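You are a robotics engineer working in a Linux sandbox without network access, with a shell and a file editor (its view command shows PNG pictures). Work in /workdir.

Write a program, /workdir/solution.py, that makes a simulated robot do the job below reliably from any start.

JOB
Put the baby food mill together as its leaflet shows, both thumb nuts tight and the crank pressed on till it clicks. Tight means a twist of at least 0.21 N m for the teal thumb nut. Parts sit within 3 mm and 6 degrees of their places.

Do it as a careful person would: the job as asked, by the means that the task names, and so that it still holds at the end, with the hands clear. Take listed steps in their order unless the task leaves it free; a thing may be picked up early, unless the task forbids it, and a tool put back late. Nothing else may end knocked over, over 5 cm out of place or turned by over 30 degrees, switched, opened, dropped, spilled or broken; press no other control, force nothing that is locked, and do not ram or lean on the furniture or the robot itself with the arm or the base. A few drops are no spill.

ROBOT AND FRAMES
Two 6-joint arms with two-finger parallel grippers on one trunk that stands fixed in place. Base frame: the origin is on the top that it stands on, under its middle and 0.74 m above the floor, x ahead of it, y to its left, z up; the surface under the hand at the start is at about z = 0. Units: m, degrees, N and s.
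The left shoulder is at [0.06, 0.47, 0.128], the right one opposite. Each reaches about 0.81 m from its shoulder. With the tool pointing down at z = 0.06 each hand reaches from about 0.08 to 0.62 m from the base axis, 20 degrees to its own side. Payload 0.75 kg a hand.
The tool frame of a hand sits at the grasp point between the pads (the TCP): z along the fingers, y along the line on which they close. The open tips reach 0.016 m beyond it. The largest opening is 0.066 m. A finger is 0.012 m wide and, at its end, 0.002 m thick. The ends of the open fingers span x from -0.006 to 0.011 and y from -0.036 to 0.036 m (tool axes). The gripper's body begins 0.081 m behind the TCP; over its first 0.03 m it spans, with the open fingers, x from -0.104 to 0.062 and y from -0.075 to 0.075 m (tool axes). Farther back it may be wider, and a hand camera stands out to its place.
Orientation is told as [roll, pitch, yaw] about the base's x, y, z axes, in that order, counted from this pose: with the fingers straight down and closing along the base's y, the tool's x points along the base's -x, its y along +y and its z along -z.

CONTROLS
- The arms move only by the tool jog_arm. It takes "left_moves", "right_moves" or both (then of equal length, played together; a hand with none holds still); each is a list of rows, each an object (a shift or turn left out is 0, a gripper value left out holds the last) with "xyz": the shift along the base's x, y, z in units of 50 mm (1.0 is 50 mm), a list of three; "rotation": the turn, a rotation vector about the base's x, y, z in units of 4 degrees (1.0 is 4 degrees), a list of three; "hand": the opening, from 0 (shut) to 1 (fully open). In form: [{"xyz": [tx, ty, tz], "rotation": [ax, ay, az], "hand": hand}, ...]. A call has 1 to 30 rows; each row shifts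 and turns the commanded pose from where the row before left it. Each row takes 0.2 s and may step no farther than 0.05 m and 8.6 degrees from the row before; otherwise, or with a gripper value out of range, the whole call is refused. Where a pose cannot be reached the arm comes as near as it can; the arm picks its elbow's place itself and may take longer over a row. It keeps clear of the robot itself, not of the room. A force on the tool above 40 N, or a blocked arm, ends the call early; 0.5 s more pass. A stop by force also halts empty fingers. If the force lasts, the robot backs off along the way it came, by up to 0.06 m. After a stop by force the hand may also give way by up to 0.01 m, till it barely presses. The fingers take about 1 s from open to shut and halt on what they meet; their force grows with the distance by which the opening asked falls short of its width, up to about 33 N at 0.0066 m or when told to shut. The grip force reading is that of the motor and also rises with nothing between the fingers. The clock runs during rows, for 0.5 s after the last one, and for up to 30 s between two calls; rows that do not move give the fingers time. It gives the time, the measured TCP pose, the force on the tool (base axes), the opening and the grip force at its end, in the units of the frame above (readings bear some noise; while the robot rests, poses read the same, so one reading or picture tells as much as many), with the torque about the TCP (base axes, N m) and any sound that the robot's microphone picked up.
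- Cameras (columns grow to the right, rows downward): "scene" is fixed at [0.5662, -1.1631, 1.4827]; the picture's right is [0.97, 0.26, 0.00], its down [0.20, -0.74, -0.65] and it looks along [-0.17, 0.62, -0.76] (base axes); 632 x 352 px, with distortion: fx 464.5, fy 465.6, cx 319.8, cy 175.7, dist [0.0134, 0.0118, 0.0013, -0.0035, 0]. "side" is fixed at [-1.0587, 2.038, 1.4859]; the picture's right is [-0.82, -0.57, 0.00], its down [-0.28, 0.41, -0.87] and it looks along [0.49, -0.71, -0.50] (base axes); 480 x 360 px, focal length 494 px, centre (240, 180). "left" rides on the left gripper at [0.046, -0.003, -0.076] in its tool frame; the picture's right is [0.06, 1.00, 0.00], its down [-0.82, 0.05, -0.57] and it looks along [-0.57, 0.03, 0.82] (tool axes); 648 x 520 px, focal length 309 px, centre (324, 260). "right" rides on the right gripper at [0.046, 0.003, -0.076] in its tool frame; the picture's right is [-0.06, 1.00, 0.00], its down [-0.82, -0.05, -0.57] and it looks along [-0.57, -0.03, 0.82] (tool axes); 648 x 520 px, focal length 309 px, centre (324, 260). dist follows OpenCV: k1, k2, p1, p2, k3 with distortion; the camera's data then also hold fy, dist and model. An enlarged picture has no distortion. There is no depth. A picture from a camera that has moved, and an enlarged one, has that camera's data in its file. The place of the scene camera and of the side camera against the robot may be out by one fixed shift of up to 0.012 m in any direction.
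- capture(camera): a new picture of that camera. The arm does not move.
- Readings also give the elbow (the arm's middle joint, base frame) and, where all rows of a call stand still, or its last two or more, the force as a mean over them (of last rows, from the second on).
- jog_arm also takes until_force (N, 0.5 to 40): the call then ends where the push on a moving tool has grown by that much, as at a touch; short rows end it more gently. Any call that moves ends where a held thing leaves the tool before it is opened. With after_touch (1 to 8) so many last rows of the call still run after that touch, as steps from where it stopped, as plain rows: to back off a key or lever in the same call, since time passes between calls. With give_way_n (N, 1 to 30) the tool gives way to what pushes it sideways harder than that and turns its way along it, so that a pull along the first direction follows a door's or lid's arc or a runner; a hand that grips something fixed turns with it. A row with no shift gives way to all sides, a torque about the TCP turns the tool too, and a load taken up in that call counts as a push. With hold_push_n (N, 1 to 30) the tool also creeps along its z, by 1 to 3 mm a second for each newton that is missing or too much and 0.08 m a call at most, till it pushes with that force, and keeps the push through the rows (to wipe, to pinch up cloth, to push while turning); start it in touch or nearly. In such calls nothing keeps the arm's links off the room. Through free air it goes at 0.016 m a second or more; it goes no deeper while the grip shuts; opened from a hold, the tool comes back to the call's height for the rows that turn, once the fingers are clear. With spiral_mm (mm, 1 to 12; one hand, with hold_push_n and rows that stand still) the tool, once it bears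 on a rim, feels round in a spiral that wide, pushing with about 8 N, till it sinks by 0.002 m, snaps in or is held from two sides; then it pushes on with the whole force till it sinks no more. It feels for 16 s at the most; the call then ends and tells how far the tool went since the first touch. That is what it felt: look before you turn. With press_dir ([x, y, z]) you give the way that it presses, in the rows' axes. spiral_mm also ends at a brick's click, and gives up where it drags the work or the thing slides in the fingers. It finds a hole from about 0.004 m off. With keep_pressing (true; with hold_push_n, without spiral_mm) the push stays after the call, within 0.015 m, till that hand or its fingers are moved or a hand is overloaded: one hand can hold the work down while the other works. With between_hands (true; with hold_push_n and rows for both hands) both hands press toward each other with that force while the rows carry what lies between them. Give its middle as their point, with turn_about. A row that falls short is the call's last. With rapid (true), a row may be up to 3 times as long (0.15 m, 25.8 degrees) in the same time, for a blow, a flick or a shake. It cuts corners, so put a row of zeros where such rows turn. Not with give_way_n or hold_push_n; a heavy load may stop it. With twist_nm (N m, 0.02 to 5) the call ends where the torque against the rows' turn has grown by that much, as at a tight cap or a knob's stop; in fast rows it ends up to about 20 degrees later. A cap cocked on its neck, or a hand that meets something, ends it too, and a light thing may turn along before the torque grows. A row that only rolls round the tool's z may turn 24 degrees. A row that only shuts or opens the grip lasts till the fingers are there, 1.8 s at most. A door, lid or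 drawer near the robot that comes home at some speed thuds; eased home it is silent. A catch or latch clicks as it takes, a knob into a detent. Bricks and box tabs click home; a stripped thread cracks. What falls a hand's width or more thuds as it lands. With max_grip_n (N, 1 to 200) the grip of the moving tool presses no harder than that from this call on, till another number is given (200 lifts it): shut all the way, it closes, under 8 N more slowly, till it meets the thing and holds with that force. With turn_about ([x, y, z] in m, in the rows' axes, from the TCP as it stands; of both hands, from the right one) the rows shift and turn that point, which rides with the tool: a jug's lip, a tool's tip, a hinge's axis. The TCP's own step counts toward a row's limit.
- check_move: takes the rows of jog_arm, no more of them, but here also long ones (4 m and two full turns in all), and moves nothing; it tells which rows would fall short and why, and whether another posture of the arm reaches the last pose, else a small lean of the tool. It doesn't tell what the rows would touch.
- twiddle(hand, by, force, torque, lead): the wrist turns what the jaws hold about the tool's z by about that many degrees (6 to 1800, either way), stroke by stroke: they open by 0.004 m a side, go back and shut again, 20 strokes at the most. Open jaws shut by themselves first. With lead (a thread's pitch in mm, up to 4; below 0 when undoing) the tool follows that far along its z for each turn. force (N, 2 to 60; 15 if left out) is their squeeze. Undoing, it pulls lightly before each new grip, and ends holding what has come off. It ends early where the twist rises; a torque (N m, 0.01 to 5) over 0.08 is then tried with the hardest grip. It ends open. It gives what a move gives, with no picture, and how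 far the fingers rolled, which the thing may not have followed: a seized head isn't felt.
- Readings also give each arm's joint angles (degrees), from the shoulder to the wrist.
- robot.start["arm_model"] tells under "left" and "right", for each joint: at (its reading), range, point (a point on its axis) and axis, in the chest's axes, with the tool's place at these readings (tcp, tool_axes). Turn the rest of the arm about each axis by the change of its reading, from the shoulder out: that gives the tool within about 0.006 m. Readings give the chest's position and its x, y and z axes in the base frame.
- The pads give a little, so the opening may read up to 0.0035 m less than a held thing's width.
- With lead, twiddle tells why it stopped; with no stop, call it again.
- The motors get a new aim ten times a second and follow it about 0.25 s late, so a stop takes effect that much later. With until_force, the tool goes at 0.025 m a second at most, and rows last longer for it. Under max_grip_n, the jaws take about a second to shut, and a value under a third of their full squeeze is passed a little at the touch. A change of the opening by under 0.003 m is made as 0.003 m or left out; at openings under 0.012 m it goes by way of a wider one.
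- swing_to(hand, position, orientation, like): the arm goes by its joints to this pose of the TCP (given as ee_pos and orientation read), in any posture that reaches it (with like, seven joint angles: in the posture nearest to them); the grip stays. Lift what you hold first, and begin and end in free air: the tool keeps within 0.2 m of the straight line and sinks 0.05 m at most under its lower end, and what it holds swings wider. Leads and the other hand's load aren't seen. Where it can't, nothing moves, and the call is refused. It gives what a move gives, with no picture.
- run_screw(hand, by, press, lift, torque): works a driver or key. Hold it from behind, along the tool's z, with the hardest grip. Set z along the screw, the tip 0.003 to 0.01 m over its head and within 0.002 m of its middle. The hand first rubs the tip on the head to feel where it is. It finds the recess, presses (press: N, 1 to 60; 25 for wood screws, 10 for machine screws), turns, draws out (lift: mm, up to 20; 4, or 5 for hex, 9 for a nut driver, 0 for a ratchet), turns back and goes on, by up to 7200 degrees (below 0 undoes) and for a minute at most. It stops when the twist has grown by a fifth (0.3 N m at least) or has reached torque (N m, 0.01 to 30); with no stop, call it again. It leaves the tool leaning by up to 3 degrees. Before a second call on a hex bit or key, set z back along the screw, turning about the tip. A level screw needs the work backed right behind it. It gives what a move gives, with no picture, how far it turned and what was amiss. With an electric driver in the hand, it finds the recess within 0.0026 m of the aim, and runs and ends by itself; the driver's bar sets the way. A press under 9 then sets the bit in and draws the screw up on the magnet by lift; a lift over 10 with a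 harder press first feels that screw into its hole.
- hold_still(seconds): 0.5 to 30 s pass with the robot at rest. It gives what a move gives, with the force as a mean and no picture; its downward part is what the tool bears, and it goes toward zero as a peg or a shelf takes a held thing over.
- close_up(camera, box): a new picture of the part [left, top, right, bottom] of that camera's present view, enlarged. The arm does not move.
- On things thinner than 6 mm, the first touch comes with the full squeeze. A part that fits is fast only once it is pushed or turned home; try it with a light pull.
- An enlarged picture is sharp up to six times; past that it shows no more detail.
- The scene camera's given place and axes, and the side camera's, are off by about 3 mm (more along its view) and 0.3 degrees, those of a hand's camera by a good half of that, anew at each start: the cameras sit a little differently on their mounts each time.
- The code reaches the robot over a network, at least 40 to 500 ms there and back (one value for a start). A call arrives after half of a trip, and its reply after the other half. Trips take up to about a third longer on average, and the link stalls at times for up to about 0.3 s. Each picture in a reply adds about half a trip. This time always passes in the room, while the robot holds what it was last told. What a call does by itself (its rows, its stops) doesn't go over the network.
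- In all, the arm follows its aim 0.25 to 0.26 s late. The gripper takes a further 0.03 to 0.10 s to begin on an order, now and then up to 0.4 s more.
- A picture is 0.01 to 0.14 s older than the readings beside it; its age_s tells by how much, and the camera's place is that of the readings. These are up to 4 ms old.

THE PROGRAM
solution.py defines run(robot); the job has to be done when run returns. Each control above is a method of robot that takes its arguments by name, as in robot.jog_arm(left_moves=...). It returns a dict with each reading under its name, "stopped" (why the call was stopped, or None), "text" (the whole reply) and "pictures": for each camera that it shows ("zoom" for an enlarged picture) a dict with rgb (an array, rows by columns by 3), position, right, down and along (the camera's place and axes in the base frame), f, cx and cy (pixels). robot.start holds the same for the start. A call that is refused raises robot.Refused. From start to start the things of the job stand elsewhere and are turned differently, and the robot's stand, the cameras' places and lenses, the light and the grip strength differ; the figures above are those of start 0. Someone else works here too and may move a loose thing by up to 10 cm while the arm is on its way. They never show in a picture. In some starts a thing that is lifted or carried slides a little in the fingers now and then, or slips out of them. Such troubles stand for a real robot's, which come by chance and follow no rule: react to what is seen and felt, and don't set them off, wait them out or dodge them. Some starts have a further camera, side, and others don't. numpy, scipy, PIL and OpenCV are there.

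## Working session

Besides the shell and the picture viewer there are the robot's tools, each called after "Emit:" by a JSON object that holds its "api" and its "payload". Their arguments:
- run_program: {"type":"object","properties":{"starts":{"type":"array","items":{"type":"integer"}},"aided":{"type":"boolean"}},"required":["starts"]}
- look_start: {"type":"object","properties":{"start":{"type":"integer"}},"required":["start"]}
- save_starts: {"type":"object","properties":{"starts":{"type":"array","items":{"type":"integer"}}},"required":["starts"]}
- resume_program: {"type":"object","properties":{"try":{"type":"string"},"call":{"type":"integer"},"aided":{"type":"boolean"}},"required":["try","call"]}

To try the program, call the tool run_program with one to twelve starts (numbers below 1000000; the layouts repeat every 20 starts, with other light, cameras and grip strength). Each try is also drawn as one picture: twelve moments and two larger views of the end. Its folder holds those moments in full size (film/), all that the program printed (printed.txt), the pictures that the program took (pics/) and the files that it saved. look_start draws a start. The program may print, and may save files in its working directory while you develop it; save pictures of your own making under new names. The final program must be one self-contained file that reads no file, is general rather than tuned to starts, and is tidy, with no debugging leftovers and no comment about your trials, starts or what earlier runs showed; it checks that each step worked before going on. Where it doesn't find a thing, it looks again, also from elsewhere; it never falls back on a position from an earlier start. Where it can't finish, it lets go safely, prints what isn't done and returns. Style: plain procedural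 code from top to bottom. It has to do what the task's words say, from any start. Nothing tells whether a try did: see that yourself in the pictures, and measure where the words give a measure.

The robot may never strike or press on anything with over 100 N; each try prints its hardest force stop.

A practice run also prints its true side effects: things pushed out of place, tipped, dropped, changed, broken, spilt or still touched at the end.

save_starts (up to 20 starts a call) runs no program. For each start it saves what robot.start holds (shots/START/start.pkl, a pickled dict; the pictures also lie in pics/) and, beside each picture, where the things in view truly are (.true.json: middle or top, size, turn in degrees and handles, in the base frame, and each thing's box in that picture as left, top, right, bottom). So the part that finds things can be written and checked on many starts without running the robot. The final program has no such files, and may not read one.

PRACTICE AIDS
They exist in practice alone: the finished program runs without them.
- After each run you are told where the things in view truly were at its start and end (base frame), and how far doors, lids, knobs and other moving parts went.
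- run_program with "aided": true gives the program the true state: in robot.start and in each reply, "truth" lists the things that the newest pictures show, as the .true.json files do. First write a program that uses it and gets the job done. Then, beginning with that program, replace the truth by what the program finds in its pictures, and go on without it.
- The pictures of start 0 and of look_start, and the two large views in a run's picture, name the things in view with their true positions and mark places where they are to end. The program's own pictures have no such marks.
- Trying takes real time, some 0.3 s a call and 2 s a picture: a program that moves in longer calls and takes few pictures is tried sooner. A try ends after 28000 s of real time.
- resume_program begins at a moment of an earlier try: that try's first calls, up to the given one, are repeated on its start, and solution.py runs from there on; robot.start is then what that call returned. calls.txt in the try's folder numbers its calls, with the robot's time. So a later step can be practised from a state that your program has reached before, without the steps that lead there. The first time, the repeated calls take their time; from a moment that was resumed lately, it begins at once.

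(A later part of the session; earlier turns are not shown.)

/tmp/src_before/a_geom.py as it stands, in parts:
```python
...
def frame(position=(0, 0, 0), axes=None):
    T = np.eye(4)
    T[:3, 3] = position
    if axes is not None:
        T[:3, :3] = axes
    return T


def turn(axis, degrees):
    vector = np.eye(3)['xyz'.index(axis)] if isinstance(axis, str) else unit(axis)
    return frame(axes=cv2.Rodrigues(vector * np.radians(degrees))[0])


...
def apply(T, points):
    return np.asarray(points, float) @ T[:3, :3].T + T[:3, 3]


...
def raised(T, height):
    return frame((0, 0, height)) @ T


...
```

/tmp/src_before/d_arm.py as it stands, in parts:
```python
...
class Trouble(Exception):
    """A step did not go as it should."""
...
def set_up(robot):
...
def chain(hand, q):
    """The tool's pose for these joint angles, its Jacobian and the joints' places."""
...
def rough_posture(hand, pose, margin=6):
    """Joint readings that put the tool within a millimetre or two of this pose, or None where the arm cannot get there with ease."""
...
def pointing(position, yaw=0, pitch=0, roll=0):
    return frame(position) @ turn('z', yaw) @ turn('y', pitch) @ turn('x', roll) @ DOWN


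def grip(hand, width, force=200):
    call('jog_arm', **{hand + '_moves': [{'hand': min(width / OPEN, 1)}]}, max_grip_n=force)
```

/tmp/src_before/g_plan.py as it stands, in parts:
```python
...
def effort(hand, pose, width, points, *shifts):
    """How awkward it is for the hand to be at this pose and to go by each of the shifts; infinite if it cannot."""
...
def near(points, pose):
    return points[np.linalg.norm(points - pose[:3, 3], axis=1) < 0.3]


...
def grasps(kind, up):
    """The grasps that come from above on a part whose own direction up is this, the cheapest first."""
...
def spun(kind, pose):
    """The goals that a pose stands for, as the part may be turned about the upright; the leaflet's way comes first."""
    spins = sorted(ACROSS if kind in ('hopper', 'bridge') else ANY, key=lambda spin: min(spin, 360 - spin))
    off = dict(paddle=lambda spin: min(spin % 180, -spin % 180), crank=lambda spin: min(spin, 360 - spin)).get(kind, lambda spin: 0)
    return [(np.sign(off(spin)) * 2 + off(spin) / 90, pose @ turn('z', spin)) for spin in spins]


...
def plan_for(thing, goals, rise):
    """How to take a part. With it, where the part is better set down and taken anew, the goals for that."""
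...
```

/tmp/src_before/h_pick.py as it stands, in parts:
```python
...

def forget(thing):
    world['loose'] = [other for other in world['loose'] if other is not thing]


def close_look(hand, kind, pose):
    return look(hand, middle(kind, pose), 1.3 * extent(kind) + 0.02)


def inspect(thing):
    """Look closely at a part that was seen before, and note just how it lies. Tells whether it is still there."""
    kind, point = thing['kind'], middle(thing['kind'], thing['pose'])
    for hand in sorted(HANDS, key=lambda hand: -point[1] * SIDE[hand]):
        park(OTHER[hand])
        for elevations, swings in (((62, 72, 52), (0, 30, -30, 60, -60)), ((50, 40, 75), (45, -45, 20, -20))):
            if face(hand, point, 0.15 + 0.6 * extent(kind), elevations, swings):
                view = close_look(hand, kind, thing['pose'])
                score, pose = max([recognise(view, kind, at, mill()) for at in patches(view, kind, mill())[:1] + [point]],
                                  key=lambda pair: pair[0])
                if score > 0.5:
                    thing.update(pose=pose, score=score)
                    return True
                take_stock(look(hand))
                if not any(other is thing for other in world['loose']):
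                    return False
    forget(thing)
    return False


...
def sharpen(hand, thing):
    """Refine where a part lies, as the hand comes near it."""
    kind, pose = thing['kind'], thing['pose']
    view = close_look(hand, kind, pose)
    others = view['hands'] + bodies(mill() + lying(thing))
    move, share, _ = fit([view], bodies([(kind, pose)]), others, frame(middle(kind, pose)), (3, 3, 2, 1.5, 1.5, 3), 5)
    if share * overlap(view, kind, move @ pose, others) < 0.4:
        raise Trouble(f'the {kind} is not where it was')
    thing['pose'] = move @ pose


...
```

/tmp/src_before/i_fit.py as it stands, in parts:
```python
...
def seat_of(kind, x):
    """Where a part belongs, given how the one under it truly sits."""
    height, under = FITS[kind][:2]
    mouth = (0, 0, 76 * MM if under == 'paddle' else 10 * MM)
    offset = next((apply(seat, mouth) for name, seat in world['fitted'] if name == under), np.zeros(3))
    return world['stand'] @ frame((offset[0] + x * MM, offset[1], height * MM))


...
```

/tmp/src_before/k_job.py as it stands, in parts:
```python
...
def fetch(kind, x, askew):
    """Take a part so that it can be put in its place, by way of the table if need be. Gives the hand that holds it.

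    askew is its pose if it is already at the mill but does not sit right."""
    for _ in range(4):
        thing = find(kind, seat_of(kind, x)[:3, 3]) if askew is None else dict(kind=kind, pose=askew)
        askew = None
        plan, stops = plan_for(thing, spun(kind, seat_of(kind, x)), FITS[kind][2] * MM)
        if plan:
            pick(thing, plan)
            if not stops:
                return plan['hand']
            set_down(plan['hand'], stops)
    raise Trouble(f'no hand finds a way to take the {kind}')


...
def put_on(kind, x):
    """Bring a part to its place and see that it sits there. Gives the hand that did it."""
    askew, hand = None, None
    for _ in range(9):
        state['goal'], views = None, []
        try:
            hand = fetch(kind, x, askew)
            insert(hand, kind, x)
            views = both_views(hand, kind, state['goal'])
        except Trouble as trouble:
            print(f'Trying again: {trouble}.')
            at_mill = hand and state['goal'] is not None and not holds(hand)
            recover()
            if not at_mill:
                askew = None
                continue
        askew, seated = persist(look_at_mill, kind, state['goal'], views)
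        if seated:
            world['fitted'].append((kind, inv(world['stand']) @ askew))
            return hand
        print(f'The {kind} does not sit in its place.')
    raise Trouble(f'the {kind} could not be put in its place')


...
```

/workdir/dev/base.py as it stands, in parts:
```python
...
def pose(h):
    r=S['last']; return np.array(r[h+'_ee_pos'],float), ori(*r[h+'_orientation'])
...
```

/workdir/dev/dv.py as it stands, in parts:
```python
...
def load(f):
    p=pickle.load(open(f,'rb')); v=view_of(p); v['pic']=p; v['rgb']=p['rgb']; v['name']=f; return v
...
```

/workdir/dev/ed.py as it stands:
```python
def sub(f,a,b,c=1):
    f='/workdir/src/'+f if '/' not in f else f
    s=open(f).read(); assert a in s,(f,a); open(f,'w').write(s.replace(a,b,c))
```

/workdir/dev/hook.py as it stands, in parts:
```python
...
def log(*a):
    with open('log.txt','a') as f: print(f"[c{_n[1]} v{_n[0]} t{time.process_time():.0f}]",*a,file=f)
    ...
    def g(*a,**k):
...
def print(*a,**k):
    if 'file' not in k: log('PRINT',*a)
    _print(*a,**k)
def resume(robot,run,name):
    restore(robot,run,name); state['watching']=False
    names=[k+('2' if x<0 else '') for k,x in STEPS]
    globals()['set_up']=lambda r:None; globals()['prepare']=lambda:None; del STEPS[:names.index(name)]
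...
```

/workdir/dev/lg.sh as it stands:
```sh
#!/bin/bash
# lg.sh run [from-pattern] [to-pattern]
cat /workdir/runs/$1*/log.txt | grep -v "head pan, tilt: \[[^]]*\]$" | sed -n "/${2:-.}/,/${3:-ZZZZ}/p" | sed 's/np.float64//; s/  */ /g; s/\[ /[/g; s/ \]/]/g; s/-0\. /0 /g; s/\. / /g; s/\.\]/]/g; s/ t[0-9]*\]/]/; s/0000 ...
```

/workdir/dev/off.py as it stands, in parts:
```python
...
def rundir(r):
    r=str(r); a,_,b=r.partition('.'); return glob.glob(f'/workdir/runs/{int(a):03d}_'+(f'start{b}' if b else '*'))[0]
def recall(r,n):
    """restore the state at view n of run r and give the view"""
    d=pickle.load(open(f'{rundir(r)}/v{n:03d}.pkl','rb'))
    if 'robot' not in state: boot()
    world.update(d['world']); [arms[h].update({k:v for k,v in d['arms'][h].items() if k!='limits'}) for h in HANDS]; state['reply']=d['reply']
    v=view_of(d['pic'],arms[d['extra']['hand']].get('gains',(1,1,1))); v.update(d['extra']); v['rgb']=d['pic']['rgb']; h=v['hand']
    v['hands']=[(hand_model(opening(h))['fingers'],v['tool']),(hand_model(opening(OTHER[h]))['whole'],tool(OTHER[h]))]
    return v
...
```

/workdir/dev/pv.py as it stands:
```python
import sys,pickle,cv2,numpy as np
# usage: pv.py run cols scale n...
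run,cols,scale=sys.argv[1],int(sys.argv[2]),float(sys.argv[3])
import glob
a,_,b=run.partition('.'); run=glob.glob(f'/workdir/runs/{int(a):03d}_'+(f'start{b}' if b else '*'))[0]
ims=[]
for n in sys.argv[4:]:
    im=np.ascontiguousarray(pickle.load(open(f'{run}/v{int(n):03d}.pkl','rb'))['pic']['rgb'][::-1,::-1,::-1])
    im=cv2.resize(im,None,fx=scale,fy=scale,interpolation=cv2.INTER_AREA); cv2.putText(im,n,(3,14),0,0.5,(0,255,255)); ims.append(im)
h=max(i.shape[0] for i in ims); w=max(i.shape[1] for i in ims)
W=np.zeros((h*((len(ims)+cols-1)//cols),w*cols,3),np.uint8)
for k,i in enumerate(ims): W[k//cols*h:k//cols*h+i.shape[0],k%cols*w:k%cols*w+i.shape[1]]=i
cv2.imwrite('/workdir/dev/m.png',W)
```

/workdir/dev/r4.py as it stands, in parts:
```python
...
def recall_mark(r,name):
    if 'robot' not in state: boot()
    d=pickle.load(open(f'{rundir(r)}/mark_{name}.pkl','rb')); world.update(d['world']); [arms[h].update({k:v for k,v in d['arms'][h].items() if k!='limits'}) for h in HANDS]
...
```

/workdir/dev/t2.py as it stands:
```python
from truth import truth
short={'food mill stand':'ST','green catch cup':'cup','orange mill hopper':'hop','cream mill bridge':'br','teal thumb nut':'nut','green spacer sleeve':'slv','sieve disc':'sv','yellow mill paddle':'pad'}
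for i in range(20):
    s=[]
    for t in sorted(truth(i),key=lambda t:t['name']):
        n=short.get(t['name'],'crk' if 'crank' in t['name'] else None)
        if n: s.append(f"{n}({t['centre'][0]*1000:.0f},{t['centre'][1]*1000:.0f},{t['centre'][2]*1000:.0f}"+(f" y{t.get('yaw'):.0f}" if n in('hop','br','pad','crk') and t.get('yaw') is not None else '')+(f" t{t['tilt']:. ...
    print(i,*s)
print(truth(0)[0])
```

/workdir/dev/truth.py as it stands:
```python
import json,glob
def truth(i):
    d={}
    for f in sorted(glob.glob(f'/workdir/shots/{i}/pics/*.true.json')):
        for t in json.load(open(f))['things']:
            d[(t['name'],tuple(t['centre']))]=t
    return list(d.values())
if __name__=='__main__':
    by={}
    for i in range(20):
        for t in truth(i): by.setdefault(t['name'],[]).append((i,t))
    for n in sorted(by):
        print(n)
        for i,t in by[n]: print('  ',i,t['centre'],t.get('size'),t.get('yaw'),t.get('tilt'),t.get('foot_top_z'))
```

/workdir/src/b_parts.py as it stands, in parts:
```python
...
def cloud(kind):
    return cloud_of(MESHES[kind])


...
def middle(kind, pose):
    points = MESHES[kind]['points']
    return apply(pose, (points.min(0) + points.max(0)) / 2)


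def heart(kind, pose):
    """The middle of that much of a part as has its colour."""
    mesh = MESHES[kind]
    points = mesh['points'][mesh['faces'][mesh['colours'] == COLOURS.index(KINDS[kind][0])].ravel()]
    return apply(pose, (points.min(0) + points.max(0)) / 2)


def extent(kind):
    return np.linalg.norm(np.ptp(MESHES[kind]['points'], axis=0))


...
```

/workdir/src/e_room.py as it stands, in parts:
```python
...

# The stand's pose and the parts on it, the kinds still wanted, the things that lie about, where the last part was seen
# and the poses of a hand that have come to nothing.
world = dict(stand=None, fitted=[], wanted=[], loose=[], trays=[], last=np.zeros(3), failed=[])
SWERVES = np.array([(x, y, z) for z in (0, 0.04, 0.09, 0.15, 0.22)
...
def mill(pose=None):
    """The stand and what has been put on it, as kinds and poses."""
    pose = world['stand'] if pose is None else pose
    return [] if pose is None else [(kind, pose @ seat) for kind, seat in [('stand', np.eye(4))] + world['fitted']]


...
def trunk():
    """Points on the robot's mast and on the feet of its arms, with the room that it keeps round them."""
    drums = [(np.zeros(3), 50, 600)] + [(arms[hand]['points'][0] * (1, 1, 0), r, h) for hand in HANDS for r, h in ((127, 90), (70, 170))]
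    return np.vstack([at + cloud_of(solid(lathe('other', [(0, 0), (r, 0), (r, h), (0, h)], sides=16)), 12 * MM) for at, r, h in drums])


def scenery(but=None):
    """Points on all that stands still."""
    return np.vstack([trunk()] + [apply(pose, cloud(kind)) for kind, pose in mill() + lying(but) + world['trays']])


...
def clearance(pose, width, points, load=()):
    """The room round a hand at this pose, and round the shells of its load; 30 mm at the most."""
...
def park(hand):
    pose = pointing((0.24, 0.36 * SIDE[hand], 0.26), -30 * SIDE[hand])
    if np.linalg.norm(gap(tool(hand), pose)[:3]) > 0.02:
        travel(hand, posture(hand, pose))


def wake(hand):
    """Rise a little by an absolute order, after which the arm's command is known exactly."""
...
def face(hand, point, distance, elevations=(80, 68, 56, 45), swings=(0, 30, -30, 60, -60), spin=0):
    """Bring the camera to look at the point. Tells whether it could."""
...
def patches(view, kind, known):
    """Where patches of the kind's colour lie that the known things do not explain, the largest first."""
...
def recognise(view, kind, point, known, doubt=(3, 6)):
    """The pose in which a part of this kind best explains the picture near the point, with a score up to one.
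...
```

```bash
cd /workdir; python dev/t2.py 2>/dev/null | grep -E "^ *16" | cut -c1-400; cat > dev/u7.py <<'EOF'
exec(open('/workdir/dev/r4.py').read().split("if __name__")[0])
v=recall('47.76',20); recall_mark('47.76','crank')
th=[t for t in world['loose'] if t['kind']=='crank'][0]; pose=th['pose']; print(pose)
d=pickle.load(open(sorted(glob.glob(rundir('47.76')+'/v*.pkl'))[-1],'rb')); state['reply']=d['reply']
pts=scenery(th); here=np.vstack([near(pts,pose),apply(pose,cloud('crank'))]); n=0
print(arms['left']['points'][0])
for cost,width,grasp in grasps('crank',tuple(pose[2,:3].round(2))):
    at=pose@grasp; q=rough_posture('left',at,-90)
    e=effort('left',at,width+9,here,0.03*UP,-0.06*at[:3,2])
    if cost<2.6 and (n:=n+1)<26: print(round(cost,1),width,at[:3,2],at[:3,0],None if q is None else np.degrees(q).round(),round(clearance(at,width+9,here)*1000,1),round(clearance(at,width+9,trunk())*1000,1),round(e,1))
p,stops=plan_for(th,spun('crank',seat_of('crank',0)),0.032); at=pose@p['grasp']; print(p,at,np.degrees(rough_posture('left',at)),clearance(at,p['spread'],here))
EOF
timeout 500 python dev/u7.py
```

```text
16 br(260,-185,10 y-90) ST(295,70,77) cup(270,270,28) slv(483,-160,12) hop(385,325,33 y-90) crk(218,459,10 y27 t90) sv(405,-130,13) nut(317,-177,12) nut(330,-245,12) pad(451,-221,42 y98)
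[[ 0.87  0.15  0.46  0.19]
 [ 0.46  0.04 -0.89  0.47]
 [-0.16  0.99 -0.04  0.01]
 [ 0.    0.    0.    1.  ]]
[0.06 0.47 0.08]
0.0 23 [-0.01  0.03 -1.  ] [-0.89 -0.46 -0.  ] [  3. -25. 158.   0.  47.  32.] -12.1 -12.1 inf
0.0 23 [-0.01  0.03 -1.  ] [0.89 0.46 0.  ] [   5.  -26.  159.    0.   48. -147.] -18.5 -18.5 inf
0.1 23 [ 0.22  0.15 -0.96] [0.86 0.44 0.26] [  22.  -36.  166.  -16.   43. -119.] -25.1 -25.1 inf
0.1 23 [ 0.22  0.15 -0.96] [-0.86 -0.44 -0.26] [ 19. -36. 165. -16.  42.  58.] -12.9 -12.9 inf
0.1 23 [-0.24 -0.09 -0.97] [ 0.85  0.46 -0.25] [  -4.  -14.  151.    7.   57. -160.] -12.1 -12.1 inf
0.1 23 [-0.24 -0.09 -0.97] [-0.85 -0.46  0.25] [ -5. -13. 150.   7.  56.  19.] -12.1 -12.1 inf
0.3 23 [ 0.43  0.26 -0.86] [0.77 0.38 0.5 ] [ 51. -38. 172. -38.  48. -74.] -32.8 -32.8 inf
0.3 23 [ 0.43  0.26 -0.86] [-0.77 -0.38 -0.5 ] [ 48. -39. 172. -38.  48. 102.] -32.8 -32.8 inf
0.3 23 [-0.45 -0.2  -0.87] [ 0.76  0.42 -0.5 ] [ -10.   -1.  143.   11.   67. -167.] -5.1 -5.1 inf
0.3 23 [-0.45 -0.2  -0.87] [-0.76 -0.42  0.5 ] [-10.  -0. 142.  10.  66.  13.] -3.0 -3.0 inf
0.6 23 [ 0.62  0.35 -0.7 ] [-0.64 -0.3  -0.71] [ 81. -22. 175. -48.  58. 146.] -36.1 -36.1 inf
0.6 23 [ 0.62  0.35 -0.7 ] [0.64 0.3  0.71] [ 83. -19. 175. -47.  57. -30.] -36.1 -36.1 inf
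0.6 23 [-0.64 -0.3  -0.71] [-0.62 -0.35  0.7 ] [-13.  12. 135.  12.  76.   9.] -2.6 -2.6 inf
0.6 23 [-0.64 -0.3  -0.71] [ 0.62  0.35 -0.7 ] [ -13.   11.  136.   12.   77. -171.] -3.0 -3.0 inf
0.8 23 [-0.01  0.03 -1.  ] [-0.89 -0.46 -0.  ] [  3. -25. 157.   0.  48.  32.] -12.0 -12.0 inf
0.8 23 [-0.01  0.03 -1.  ] [0.89 0.46 0.  ] [   5.  -27.  158.    0.   49. -147.] -18.5 -18.5 inf
0.9 23 [ 0.22  0.15 -0.96] [0.86 0.44 0.26] [  22.  -37.  166.  -16.   44. -119.] -25.1 -25.1 inf
0.9 23 [ 0.22  0.15 -0.96] [-0.86 -0.44 -0.26] [ 19. -36. 165. -15.  43.  58.] -11.4 -11.4 inf
0.9 23 [-0.24 -0.09 -0.97] [ 0.85  0.46 -0.25] [  -5.  -14.  151.    7.   57. -160.] -11.9 -11.9 inf
0.9 23 [-0.24 -0.09 -0.97] [-0.85 -0.46  0.25] [ -5. -13. 150.   7.  57.  19.] -11.6 -11.6 inf
1.0 23 [ 0.76  0.42 -0.5 ] [0.45 0.2  0.87] [103.  10. 173. -47.  57.  -1.] -66.2 -66.2 inf
1.0 23 [ 0.76  0.42 -0.5 ] [-0.45 -0.2  -0.87] [101.   7. 173. -47.  58. 177.] -35.0 -35.0 inf
1.0 23 [-0.77 -0.38 -0.5 ] [ 0.43  0.26 -0.86] [ -15.   23.  129.   13.   86. -173.] -2.3 -2.3 inf
1.0 23 [-0.77 -0.38 -0.5 ] [-0.43 -0.26  0.86] [-15.  24. 129.  13.  86.   7.] -63.9 -63.9 inf
1.1 23 [ 0.43  0.26 -0.86] [0.77 0.38 0.5 ] [ 52. -39. 172. -37.  50. -75.] -32.8 -32.8 inf
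{'cost': np.float64(18.785501739445152), 'hand': 'left', 'grasp': array([[ 0.03, -0.99,  0.16,  0.03],
       [-0.17, -0.16, -0.97,  0.01],
       [ 0.98,  0.  , -0.17,  0.03],
       [ 0.  ,  0.  ,  0.  ,  1.  ]]), 'width': 16, 'spread': 25} [[ 0.45 -0.89 -0.09  0.24]
 [-0.87 -0.46  0.19  0.46]
 [-0.21 -0.   -0.98  0.02]
 [ 0.    0.    0.    1.  ]] [ 12.27 -10.63 147.59  -9.17  50.41 137.15] 0.0014158305353110037
```

```bash
cd /workdir; python - <<'EOF'
import cv2,glob
d=glob.glob('/workdir/runs/047_start76')[0]
print(sorted(glob.glob(d+'/film/*'))[:3])
EOF
python dev/pv.py 47.76 3 0.7 168 169 175
```

```text
['/workdir/runs/047_start76/film/00_0s.png', '/workdir/runs/047_start76/film/01_58s.png', '/workdir/runs/047_start76/film/02_115s.png']
```

View /workdir/dev/m.png

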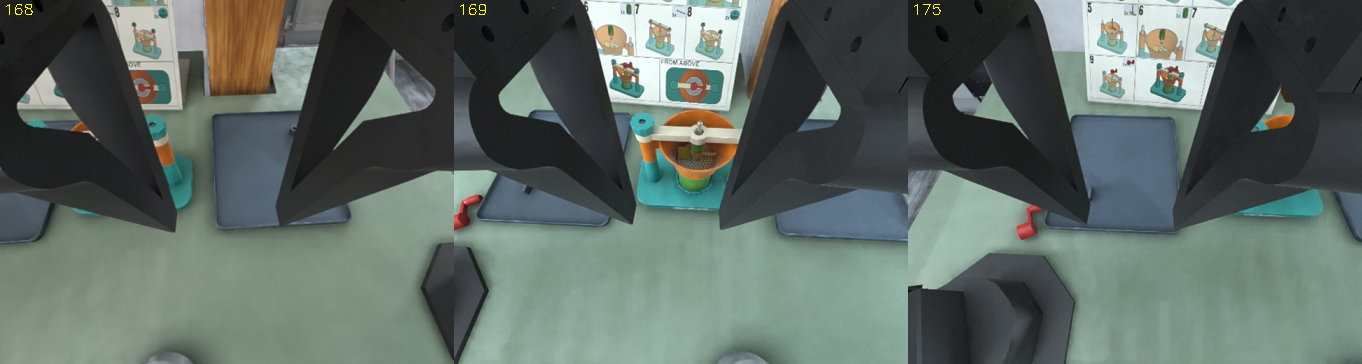

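```bash
cd /workdir; cat > solution.py <<'EOF'
exec(open('/workdir/dev/hook.py').read())
import re
def run(robot):
    set_up(robot); wake('left'); wake('right'); park('left'); grip('left',32)
    first=True
    for bearing in (0,-22,-45,-90):
      for z in (0.02,):
        for yaw,pitch in ((0,0),(90,0),(0,25),(0,45),(30,25)):
            poses=[frame((0.06,0.47,0))@turn('z',bearing)@pointing((r,0,z),0,pitch)@turn('z',yaw) for r in np.arange(0.22,0.085,-0.005)]
            poses=[chain('left',arms['left']['command'])[0],raised(poses[0],0.1)]+poses
            rows=[{'xyz':(g[:3]/0.05).tolist(),'rotation':(np.degrees(g[3:])/4).tolist()} for g in [gap(a,b) for a,b in zip(poses,poses[1:])]]
            t=robot.check_move(left_moves=rows)['text']
            cl=[clearance(p,32,trunk()) for p in poses[2:]]; k=next((i for i,c in enumerate(cl) if c<0),None)
            log(bearing,yaw,pitch,'model row',k+2,t[:420] if first else t[:260]); first=False
EOF
```

```text
(no output)
```

Emit:
{"api": "run_program", "payload": {"starts": [76]}}

```text
start 76: the program ran to its end; ended at 18 s after 24 calls; force stops 0; side effects: none; picture: runs/048_start76/film.png
truly, at the start (base frame, m): food mill stand middle [0.295, 0.07, 0.077], turned -90.0 degrees; green catch cup middle [0.27, 0.27, 0.028], turned -90.0 degrees; orange mill hopper middle [0.385, 0.325, 0.033], turned -90.0 degrees; sieve disc middle [0.405, -0.13, 0.013], turned -90.0 degrees; yellow mill paddle middle [0.451, -0.221, 0.042], turned 98.0 degrees; green spacer sleeve middle [0.483, -0.16, 0.012], turned -103.0 degrees; cream mill bridge middle [0.26, -0.185, 0.01], turned -90.0 degrees; teal thumb nut middle [0.317, -0.177, 0.012], turned 100.0 degrees; teal thumb nut middle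 [0.33, -0.245, 0.012], turned -90.0 degrees; red mill crank middle [0.218, 0.459, 0.01], turned 27.0 degrees; paddle tray middle [0.335, -0.185, 0.01], turned -90.0 degrees; food mill leaflet middle [0.598, 0.197, 0.133], turned -94.0 degrees; hopper tray middle [0.335, 0.325, 0.01], turned -90.0 degrees
truly, at the end (base frame, m): food mill stand middle [0.295, 0.07, 0.077], turned -90.0 degrees; green catch cup middle [0.27, 0.27, 0.028], turned -90.0 degrees; orange mill hopper middle [0.385, 0.325, 0.033], turned -90.0 degrees; sieve disc middle [0.405, -0.13, 0.013], turned -90.0 degrees; yellow mill paddle middle [0.451, -0.221, 0.042], turned 98.0 degrees; green spacer sleeve middle [0.483, -0.16, 0.012], turned -103.0 degrees; cream mill bridge middle [0.26, -0.185, 0.01], turned -90.0 degrees; teal thumb nut middle [0.317, -0.177, 0.012], turned 100.0 degrees; teal thumb nut middle [0.33, -0.245, 0.012], turned -90.0 degrees; red mill crank middle [0.218, 0.459, 0.01], turned 27.0 degrees; paddle tray middle [0.335, -0.185, 0.01], turned -90.0 degrees; hopper tray middle [0.335, 0.325, 0.01], turned -90.0 degrees; food mill leaflet middle [0.598, 0.197, 0.133], turned -94.0 degrees
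```

```bash
cd /workdir; cut -c1-330 runs/048_start76/log.txt | grep -A3 "model row" | head -50
```

```text
[c4 v0 t1] 0 0 0 model row 16 left hand would fall short: row 19, 20, 21, 22, 23, 24, 25, 26, 27, 28 (row 19: the arm would meet the robot's body; short by 0.005 m and 0.0 degrees; no clear posture reaches the last pose from here)
[c4 v0 t1] 0 90 0 model row 12 left hand would fall short: row 16, 17, 18, 19, 20, 21, 22, 23, 24, 25, 26, 27, 28 (row 16: the arm would meet the robot's body; short by 0.005 m and 0.0 degrees; no clear posture reaches the last pose from here)
[c4 v0 t1] 0 0 25 model row 19 left hand would fall short: row 23, 24, 25, 26, 27, 28 (row 23: the arm would meet the robot's body; short by 0.005 m and 0.0 degrees; no clear posture reaches the last pose from here)
[c4 v0 t1] 0 0 45 model row 2 left hand would fall short: row 24, 25, 26, 27, 28 (row 24: the arm would meet the robot's body; short by 0.007 m and 0.0 degrees; no clear posture reaches the last pose from here)
[c4 v0 t1] 0 30 25 model row 17 left hand would fall short: row 21, 22, 23, 24, 25, 26, 27, 28 (row 21: the arm would meet the robot's body; short by 0.005 m and 0.0 degrees; no clear posture reaches the last pose from here)
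[c4 v0 t1] -22 0 0 model row 16 left hand would fall short: row 19, 20, 21, 22, 23, 24, 25, 26, 27, 28 (row 19: the arm would meet the robot's body; short by 0.008 m and 0.0 degrees; no clear posture reaches the last pose from here)
[c4 v0 t1] -22 90 0 model row 12 left hand would fall short: row 15, 16, 17, 18, 19, 20, 21, 22, 23, 24, 25, 26, 27, 28 (row 15: the arm would meet the robot's body; short by 0.004 m and 0.0 degrees; no clear posture reaches the last pose from here)
[c4 v0 t1] -22 0 25 model row 19 left hand would fall short: row 22, 23, 24, 25, 26, 27, 28 (row 22: the arm would meet the robot's body; short by 0.004 m and 0.0 degrees; no clear posture reaches the last pose from here)
[c4 v0 t1] -22 0 45 model row 19 left hand would fall short: row 23, 24, 25, 26, 27, 28 (row 23: the arm would meet the robot's body; short by 0.006 m and 0.0 degrees; no clear posture reaches the last pose from here)
[c4 v0 t1] -22 30 25 model row 17 left hand would fall short: row 20, 21, 22, 23, 24, 25, 26, 27, 28 (row 20: the arm would meet the robot's body; short by 0.006 m and 0.0 degrees; no clear posture reaches the last pose from here)
[c4 v0 t1] -45 0 0 model row 16 left hand would fall short: row 19, 20, 21, 22, 23, 24, 25, 26, 27, 28 (row 19: the arm would meet the robot's body; short by 0.008 m and 0.0 degrees; no clear posture reaches the last pose from here)
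[c4 v0 t1] -45 90 0 model row 12 left hand would fall short: row 15, 16, 17, 18, 19, 20, 21, 22, 23, 24, 25, 26, 27, 28 (row 15: the arm would meet the robot's body; short by 0.005 m and 0.0 degrees; no clear posture reaches the last pose from here)
[c4 v0 t1] -45 0 25 model row 19 left hand would fall short: row 22, 23, 24, 25, 26, 27, 28 (row 22: the arm would meet the robot's body; short by 0.003 m and 0.0 degrees; no clear posture reaches the last pose from here)
[c4 v0 t2] -45 0 45 model row 19 left hand would fall short: row 23, 24, 25, 26, 27, 28 (row 23: the arm would meet the robot's body; short by 0.005 m and 0.0 degrees; no clear posture reaches the last pose from here)
[c4 v0 t2] -45 30 25 model row 17 left hand would fall short: row 21, 22, 23, 24, 25, 26, 27, 28 (row 21: the arm would meet the robot's body; short by 0.007 m and 0.0 degrees; no clear posture reaches the last pose from here)
[c4 v0 t2] -90 0 0 model row 16 left hand would fall short: row 19, 20, 21, 22, 23, 24, 25, 26, 27, 28 (row 19: the arm would meet the robot's body; short by 0.003 m and 0.0 degrees; no clear posture reaches the last pose from here)
[c4 v0 t2] -90 90 0 model row 12 left hand would fall short: row 16, 17, 18, 19, 20, 21, 22, 23, 24, 25, 26, 27, 28 (row 16: the arm would meet the robot's body; short by 0.004 m and 0.0 degrees; no clear posture reaches the last pose from here)
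[c4 v0 t2] -90 0 25 model row 19 left hand would fall short: row 23, 24, 25, 26, 27, 28 (row 23: the arm would meet the robot's body; short by 0.005 m and 0.0 degrees; no clear posture reaches the last pose from here)
[c4 v0 t2] -90 0 45 model row 19 left hand would fall short: row 24, 25, 26, 27, 28 (row 24: the arm would meet the robot's body; short by 0.006 m and 0.0 degrees; no clear posture reaches the last pose from here)
[c4 v0 t2] -90 30 25 model row 18 left hand would fall short: row 21, 22, 23, 24, 25, 26, 27, 28 (row 21: the arm would meet the robot's body; short by 0.007 m and 0.0 degrees; no clear posture reaches the last pose from here)
```

```bash
cd /workdir; grep -l "robot's body\|robot itself\|meet the robot" runs/0[34]*/log.txt; grep -h -B3 -A2 "meet the robot" runs/03[78]*/log.txt runs/04[0-7]*/log.txt | cut -c1-260 | head -50
```

```text
runs/038_start48/log.txt
runs/048_start76/log.txt
[c589 v175 t97] sharpen 1.0 [228.1 449.7  11.5] [ 0.15  0.99 -0.04]
[c590 v175 t97] glide l [-0.8  1.9 -0.4  0.3  0.1 -0.3] F [ 0. -0.  1.]
[c591 v176 t97] sharpen 0.98 [227.6 449.1  12.3] [ 0.15  0.99 -0.04]
[c592 v176 t97] jog_arm left hand out of reach, approached as far as the arm can: row 2 (row 2: the arm would meet the robot's body; short by 0.007 m and 0.0 degrees)
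[c592 v176 t97] glide l [ 1.2 10.2 -6.4 -0.1 -0.8  0.9] F [ -5. -10.  16.]
[c592 v176 t97] !! pick the fingers do not get round the crank
--
[c597 v178 t104] sharpen 1.0 [228.1 449.5  11.5] [ 0.14  0.99 -0.04]
[c598 v178 t104] glide l [ 0.2 -7.6  3.1 -0.3  0.6 -1.2] F [-1.  0.  4.]
[c599 v179 t104] sharpen 0.98 [227.7 448.9  12.3] [ 0.16  0.99 -0.04]
[c600 v179 t104] jog_arm left hand out of reach, approached as far as the arm can: row 1 (row 1: the arm would meet the robot's body; short by 0.007 m and 0.0 degrees)
[c600 v179 t104] glide l [ 6.6  7.7 -7.8 -0.4 -0.6 -0.4] F [-6. -8. 14.]
[c600 v179 t104] !! pick the fingers do not get round the crank
--
[c605 v181 t110] sharpen 0.99 [227.9 449.3  11.7] [ 0.15  0.99 -0.04]
[c606 v181 t110] glide l [-0.5 -4.2  0.5 -0.   0.6 -0.8] F [0. 0. 1.]
[c607 v182 t110] sharpen 0.98 [227.7 448.9  12.1] [ 0.16  0.99 -0.04]
[c608 v182 t110] jog_arm left hand out of reach, approached as far as the arm can: row 2 (row 2: the arm would meet the robot's body; short by 0.01 m and 1.0 degrees)
[c608 v182 t110] glide l [ 3.1  7.4 -7.6 -0.2 -0.1 -0.2] F [ -4. -10.  17.]
[c608 v182 t110] !! pick the fingers do not get round the crank
--
[c613 v184 t117] sharpen 1.0 [228.  449.1  11.5] [ 0.15  0.99 -0.04]
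[c614 v184 t117] glide l [-1.6 -5.3  0.7 -0.1  0.9 -1.3] F [ 0. -1.  0.]
[c615 v185 t117] sharpen 0.97 [227.4 449.   12.5] [ 0.16  0.99 -0.04]
[c616 v185 t117] jog_arm left hand out of reach, approached as far as the arm can: row 2 (row 2: the arm would meet the robot's body; short by 0.009 m and 1.0 degrees)
[c617 v185 t117] jog_arm left hand out of reach, approached as far as the arm can: row 1 (row 1: the arm would meet the robot's body; short by 0.004 m and 1.0 degrees)
[c618 v185 t117] jog_arm left hand out of reach, approached as far as the arm can: row 1 (row 1: the arm would meet the robot's body; short by 0.005 m and 1.0 degrees)
[c619 v185 t117] jog_arm left hand out of reach, approached as far as the arm can: row 1 (row 1: the arm would meet the robot's body; short by 0.005 m and 1.0 degrees)
[c619 v185 t117] glide l [ 1.6  4.3 -6.9 -0.3  0.3 -0.2] F [ -3. -10.  16.]
[c619 v185 t117] !! pick the fingers do not get round the crank
--
[c624 v187 t124] sharpen 0.99 [228.1 449.5  11.7] [ 0.15  0.99 -0.04]
[c625 v187 t124] glide l [ 1.2 -7.2  3.  -0.3  0.4 -1.7] F [-0. -0.  1.]
[c626 v188 t124] sharpen 0.99 [227.9 448.9  12.4] [ 0.16  0.99 -0.04]
[c627 v188 t124] jog_arm left hand out of reach, approached as far as the arm can: row 1 (row 1: the arm would meet the robot's body; short by 0.006 m and 0.0 degrees)
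[c627 v188 t124] glide l [ 5.4  7.  -8.1 -0.5 -0.4 -0.9] F [-4. -9. 14.]
[c627 v188 t124] !! pick the fingers do not get round the crank
--
[c632 v190 t130] sharpen 0.99 [227.9 449.4  11.7] [ 0.15  0.99 -0.04]
[c633 v190 t130] glide l [ 0.8 -5.1  4.2 -0.3  0.5 -1.2] F [-0.  0.  0.]
[c634 v191 t130] sharpen 0.98 [227.6 448.8  12.3] [ 0.15  0.99 -0.04]
[c635 v191 t130] jog_arm left hand out of reach, approached as far as the arm can: row 1 (row 1: the arm would meet the robot's body; short by 0.007 m and 0.0 degrees)
[c635 v191 t130] glide l [ 6.6  8.7 -6.7 -0.6  0.3 -0.8] F [-4. -9. 14.]
[c635 v191 t130] !! pick the fingers do not get round the crank
--
[c640 v193 t137] sharpen 1.0 [228.  449.6  11.7] [ 0.15  0.99 -0.04]
[c641 v193 t137] glide l [ 0.6 -6.1  1.  -0.5  0.6 -0.9] F [-0. -1.  0.]
[c642 v194 t137] sharpen 0.98 [227.6 448.9  12.1] [ 0.16  0.99 -0.04]
[c643 v194 t137] jog_arm left hand out of reach, approached as far as the arm can: row 2 (row 2: the arm would meet the robot's body; short by 0.009 m and 1.0 degrees)
[c644 v194 t137] jog_arm left hand out of reach, approached as far as the arm can: row 1 (row 1: the arm would meet the robot's body; short by 0.005 m and 1.0 degrees)
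```

```bash
cd /workdir; cat > /tmp/e1.py <<'EOF'
exec(open('/workdir/dev/ed.py').read())
sub('e_room.py',"((127, 90), (70, 170))","((119, 90), (70, 170))")
sub('h_pick.py','''    kind, point = thing['kind'], middle(thing['kind'], thing['pose'])
    for hand in sorted(HANDS, key=lambda hand: -point[1] * SIDE[hand]):
        park(OTHER[hand])
        for elevations, swings in (((62, 72, 52), (0, 30, -30, 60, -60)), ((50, 40, 75), (45, -45, 20, -20))):
            if face(hand, point, 0.15 + 0.6 * extent(kind), elevations, swings):
                view = close_look(hand, kind, thing['pose'])
                score, pose = max([recognise(view, kind, at, mill()) for at in patches(view, kind, mill())[:1] + [point]],
                                  key=lambda pair: pair[0])
                if score > 0.5:
''','''    kind, point = thing['kind'], middle(thing['kind'], thing['pose'])
    first, distance = world['setbacks'] % len(ASPECTS), 0.15 + 0.6 * extent(kind)
    for hand in sorted(HANDS, key=lambda hand: -point[1] * SIDE[hand]):
        park(OTHER[hand])
        for elevations, swings in ASPECTS[first:] + ASPECTS[:first]:
            if face(hand, point, distance, elevations, swings) or face(hand, point, 1.4 * distance, elevations, swings):
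                view = close_look(hand, kind, thing['pose'])
                places = patches(view, kind, mill())[:1] + [heart(kind, thing['pose'])]
                score, pose = max([recognise(view, kind, place, mill()) for place in places], key=lambda pair: pair[0])
                if score > max(0.35, 0.5 - 0.05 * world['setbacks']):
''')
sub('h_pick.py','''def forget(thing):''','''# Elevations and bearings from which a part may be looked at; each pair is another side of it.
ASPECTS = [((62, 72, 52), (0, 30, -30, 60, -60)), ((50, 40, 75), (45, -45, 20, -20)), ((66, 80, 50), (-60, 60, -95, 95, 0))]


def forget(thing):''')
sub('h_pick.py',"move @ pose, others) < 0.4:\n        raise Trouble(f'the {kind} is not where","move @ pose, others) < min(0.4, 0.55 * thing['score']):\n        raise Trouble(f'the {kind} is not where")
sub('k_job.py',"dict(kind=kind, pose=askew)","dict(kind=kind, pose=askew, score=0.6)")
sub('k_job.py','''    for _ in range(9):
        state['goal'], views = None, []''','''    for world['setbacks'] in range(9):
        state['goal'], views = None, []''')
sub('e_room.py','''# The stand's pose and the parts on it, the kinds still wanted, the things that lie about, where the last part was seen
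# and the poses of a hand that have come to nothing.
world = dict(stand=None, fitted=[], wanted=[], loose=[], trays=[], last=np.zeros(3), failed=[])''','''# The stand's pose and the parts on it, the kinds still wanted, the things that lie about, where the last part was seen,
# the poses of a hand that have come to nothing and how often the present step has failed.
world = dict(stand=None, fitted=[], wanted=[], loose=[], trays=[], last=np.zeros(3), failed=[], setbacks=0)''')
EOF
python /tmp/e1.py; cat > dev/u7.py <<'EOF'
exec(open('/workdir/dev/r4.py').read().split("if __name__")[0])
for r in ('47.76','47.68'):
    v=recall(r,20); recall_mark(r,'crank')
    th=[t for t in world['loose'] if t['kind']=='crank'][0]; pose=th['pose']
    d=pickle.load(open(sorted(glob.glob(rundir(r)+'/v*.pkl'))[-1],'rb')); state['reply']=d['reply']
    t0=time.time(); p,stops=plan_for(th,spun('crank',seat_of('crank',0)),0.032); at=pose@p['grasp']; print(p['cost'],p['width'],p['spread'],bool(stops),at[:3,2],at[:3,0],np.degrees(rough_posture('left',at)),clearance(at,p['spread'],trunk()),time.time()-t0)
EOF
timeout 500 python dev/u7.py; cat > solution.py <<'EOF'
exec(open('/workdir/dev/hook.py').read())
_r=run
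def run(robot): resume(robot,'047_start76','crank'); _r(robot)
EOF
```

```text
18.785501739445152 16 25 False [-0.09  0.19 -0.98] [ 0.45 -0.87 -0.21] [ 12.27 -10.63 147.59  -9.17  50.41 137.15] 0.004869428040505356 29.484351634979248
16.266799422911753 16 25 False [-0.05  0.33 -0.94] [-0.7  -0.69 -0.2 ] [ 30.57  -8.28 146.04 -20.93  58.36  83.81] 0.0037704760066620737 31.489771604537964
```

```bash
cd /workdir; dev/lg.sh 047_start68 "MARK crank" | head -60; grep -h "plan_for crank" runs/047*/log.txt | cut -c1-150
```

```text
[c767 v226] MARK crank
[c770 v227] inspect crank True 0.82 [228 448 14] up [0.15 0.99 -0.02]
[c770 v227] plan_for crank direct ('left', 11.9, 'w', 16, 36, 'tilt', 80, [34.6, -3.2, 34.4])
[c771 v227] grip l 36 -> 35.9 0.0
[c773 v228] sharpen 0.97 [228.2 449.3 11.8] [0.15 0.99 -0.05]
[c774 v228] glide l [-0.4 1.4 -1.1 0.3 -0.1 0.2] F [1 0 1]
[c775 v229] sharpen 0.98 [228.4 449.4 12.9] [0.14 0.99 -0.03]
[c776 v229] glide l [0.1 0.3 -0.8 0.1 0.1 0.2] F [0 -1 0]
[c777 v229] grip l 0 -> 14.4 32.9
[c778 v229] glide l [1.3 -0.1 1.1 0.1 -0.3 0] F [-1 1 -1]
[c779 v230] load 0.97 slid [-0.2 0.3 0 0.1 0 0.7] at [-409.8 -71.9 39.9 88.5 31.2 42.5]
[c781 v231] load 0.98 slid [0 0.2 0.1 -0.3 1.3 0.3] at [-0.1 -1.7 179.2 -1.1 -1 74.6]
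[c785 v234] load 0.76 slid [1.1 -0.1 -3.5 0.2 0.4 -0.1] at [1.8 -0.7 181.6 -1.3 -1.3 75.8]
[c787 v234] glide l [0 -0.6 -1 0 0.1 -0.1] F [-2 1 -1]
[c789 v236] load 0.82 slid [0.2 0 -1 3.2 -1.4 -0.5] at [1.3 -0.1 163.4 1.9 0.3 78.8]
[c790 v236] glide l [-0.2 0.3 -0.1 -0.1 0.4 0.1] F [0 -1 1]
[c791 v236] glide l [1.1 -0.6 -0.9 0.1 0.2 -0.1] F [-2 1 -0]
[c792 v236] glide l [0.6 -0.3 -0.9 0.1 0.1 0] F [-1 1 1]
[c794 v238] load 0.77 slid [0.5 0.4 -0.3 -1 -0.2 -0.9] at [-0.4 -1.6 146.8 0.2 1.2 78]
[c795 v238] grip l 25 -> 25.5 0.0
[c796 v238] glide l [0 -0.4 0.1 0.1 -0.2 -0.2] F [0 0 -1]
[c797 v239] register l 0.71 [0.6 -0.4 -1.1 -0.1 -0.1 0.3]
[c798 v240] sight_at_mill crank 2 0.86 share 0.86 [-0.1 -1.3 146.4 2 0.5 77.8] True
[c800 v240] grip l 0 -> 0.0 23.3
[c803 v241] glide l [0.8 0 -0.8 0.2 0 0.1] F [-2 2 -2]
[c805 v241] jog_arm heard: snap
[c806 v241] PRINT The mill is put together.
[c621 v191 t103] plan_for crank direct ('left', 7.5, 'w', 16, 36, 'tilt', 45, [36.0, -2.5, 32.5])
[c565 v167 t84] plan_for crank direct ('left', 8.2, 'w', 16, 36, 'tilt', 55, [35.9, -4.9, 31.6])
[c528 v162 t80] plan_for crank direct ('left', 7.6, 'w', 16, 36, 'tilt', 45, [36.3, -2.5, 32.5])
[c752 v220 t145] plan_for crank DETOUR ('left', 8.2, 'w', 23, 43, 'tilt', 90, [-0.9, -5.9, 11.5])
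[c772 v225 t154] plan_for crank direct ('left', 9.6, 'w', 16, 36, 'tilt', 45, [36.1, -1.1, 33.9])
[c770 v227 t122] plan_for crank direct ('left', 11.9, 'w', 16, 36, 'tilt', 80, [34.6, -3.2, 34.4])
[c540 v168 t94] plan_for crank direct ('left', 10.7, 'w', 16, 36, 'tilt', 55, [36.1, -1.2, 34.1])
[c563 v169 t86] plan_for crank direct ('left', 7.4, 'w', 16, 36, 'tilt', 45, [36.2, -2.5, 32.5])
[c594 v180 t96] plan_for crank direct ('left', 8.8, 'w', 16, 36, 'tilt', 55, [36.3, -2.9, 33.0])
[c869 v390 t281] plan_for crank direct ('left', 11.0, 'w', 16, 36, 'tilt', 65, [36.8, -3.1, 33.5])
[c548 v162 t113] plan_for crank DETOUR ('left', 18.6, 'w', 23, 32, 'tilt', 90, [1.2, -0.9, 11.5])
[c566 v167 t125] plan_for crank direct ('right', 8.4, 'w', 16, 36, 'tilt', 55, [36.2, -2.9, 33.0])
[c566 v168 t95] plan_for crank direct ('left', 9.7, 'w', 16, 36, 'tilt', 65, [36.3, -3.2, 33.5])
```

Emit:
{"api": "resume_program", "payload": {"try": "047_start76", "call": 548}}

```text
start 76: the program ran to its end; ended at 1123 s after 43 calls; force stops 0; side effects: none; picture: runs/049_start76/film.png
truly, at the start (base frame, m): food mill stand middle [0.295, 0.07, 0.077], turned -90.0 degrees; green catch cup middle [0.27, 0.27, 0.028], turned -90.0 degrees; orange mill hopper middle [0.385, 0.325, 0.033], turned -90.0 degrees; sieve disc middle [0.405, -0.13, 0.013], turned -90.0 degrees; yellow mill paddle middle [0.451, -0.221, 0.042], turned 98.0 degrees; green spacer sleeve middle [0.483, -0.16, 0.012], turned -103.0 degrees; cream mill bridge middle [0.26, -0.185, 0.01], turned -90.0 degrees; teal thumb nut middle [0.317, -0.177, 0.012], turned 100.0 degrees; teal thumb nut middle [0.33, -0.245, 0.012], turned -90.0 degrees; red mill crank middle [0.218, 0.459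, 0.01], turned 27.0 degrees; paddle tray middle [0.335, -0.185, 0.01], turned -90.0 degrees; food mill leaflet middle [0.598, 0.197, 0.133], turned -94.0 degrees; hopper tray middle [0.335, 0.325, 0.01], turned -90.0 degrees
truly, at the end (base frame, m): food mill stand middle [0.299, 0.07, 0.077], turned -90.0 degrees; green catch cup middle [0.298, 0.07, 0.042], turned -91.0 degrees; orange mill hopper middle [0.299, 0.07, 0.101], turned -90.0 degrees; sieve disc middle [0.299, 0.069, 0.087], turned -94.0 degrees; yellow mill paddle middle [0.299, 0.07, 0.121], turned 90.0 degrees; green spacer sleeve middle [0.299, 0.069, 0.115], turned -39.0 degrees; cream mill bridge middle [0.299, 0.07, 0.135], turned -90.0 degrees; teal thumb nut middle [0.298, -0.002, 0.149], turned 65.0 degrees; teal thumb nut middle [0.299, 0.142, 0.149], turned -48.0 degrees; red mill crank middle [0.309, 0.057, 0.167], turned -50.0 degrees; hopper tray middle [0.335, 0.325, 0.01], turned -90.0 degrees; paddle tray middle [0.335, -0.185, 0.01], turned -90.0 degrees; food mill leaflet middle [0.598, 0.197, 0.133], turned -94.0 degrees
The mill is put together.
```

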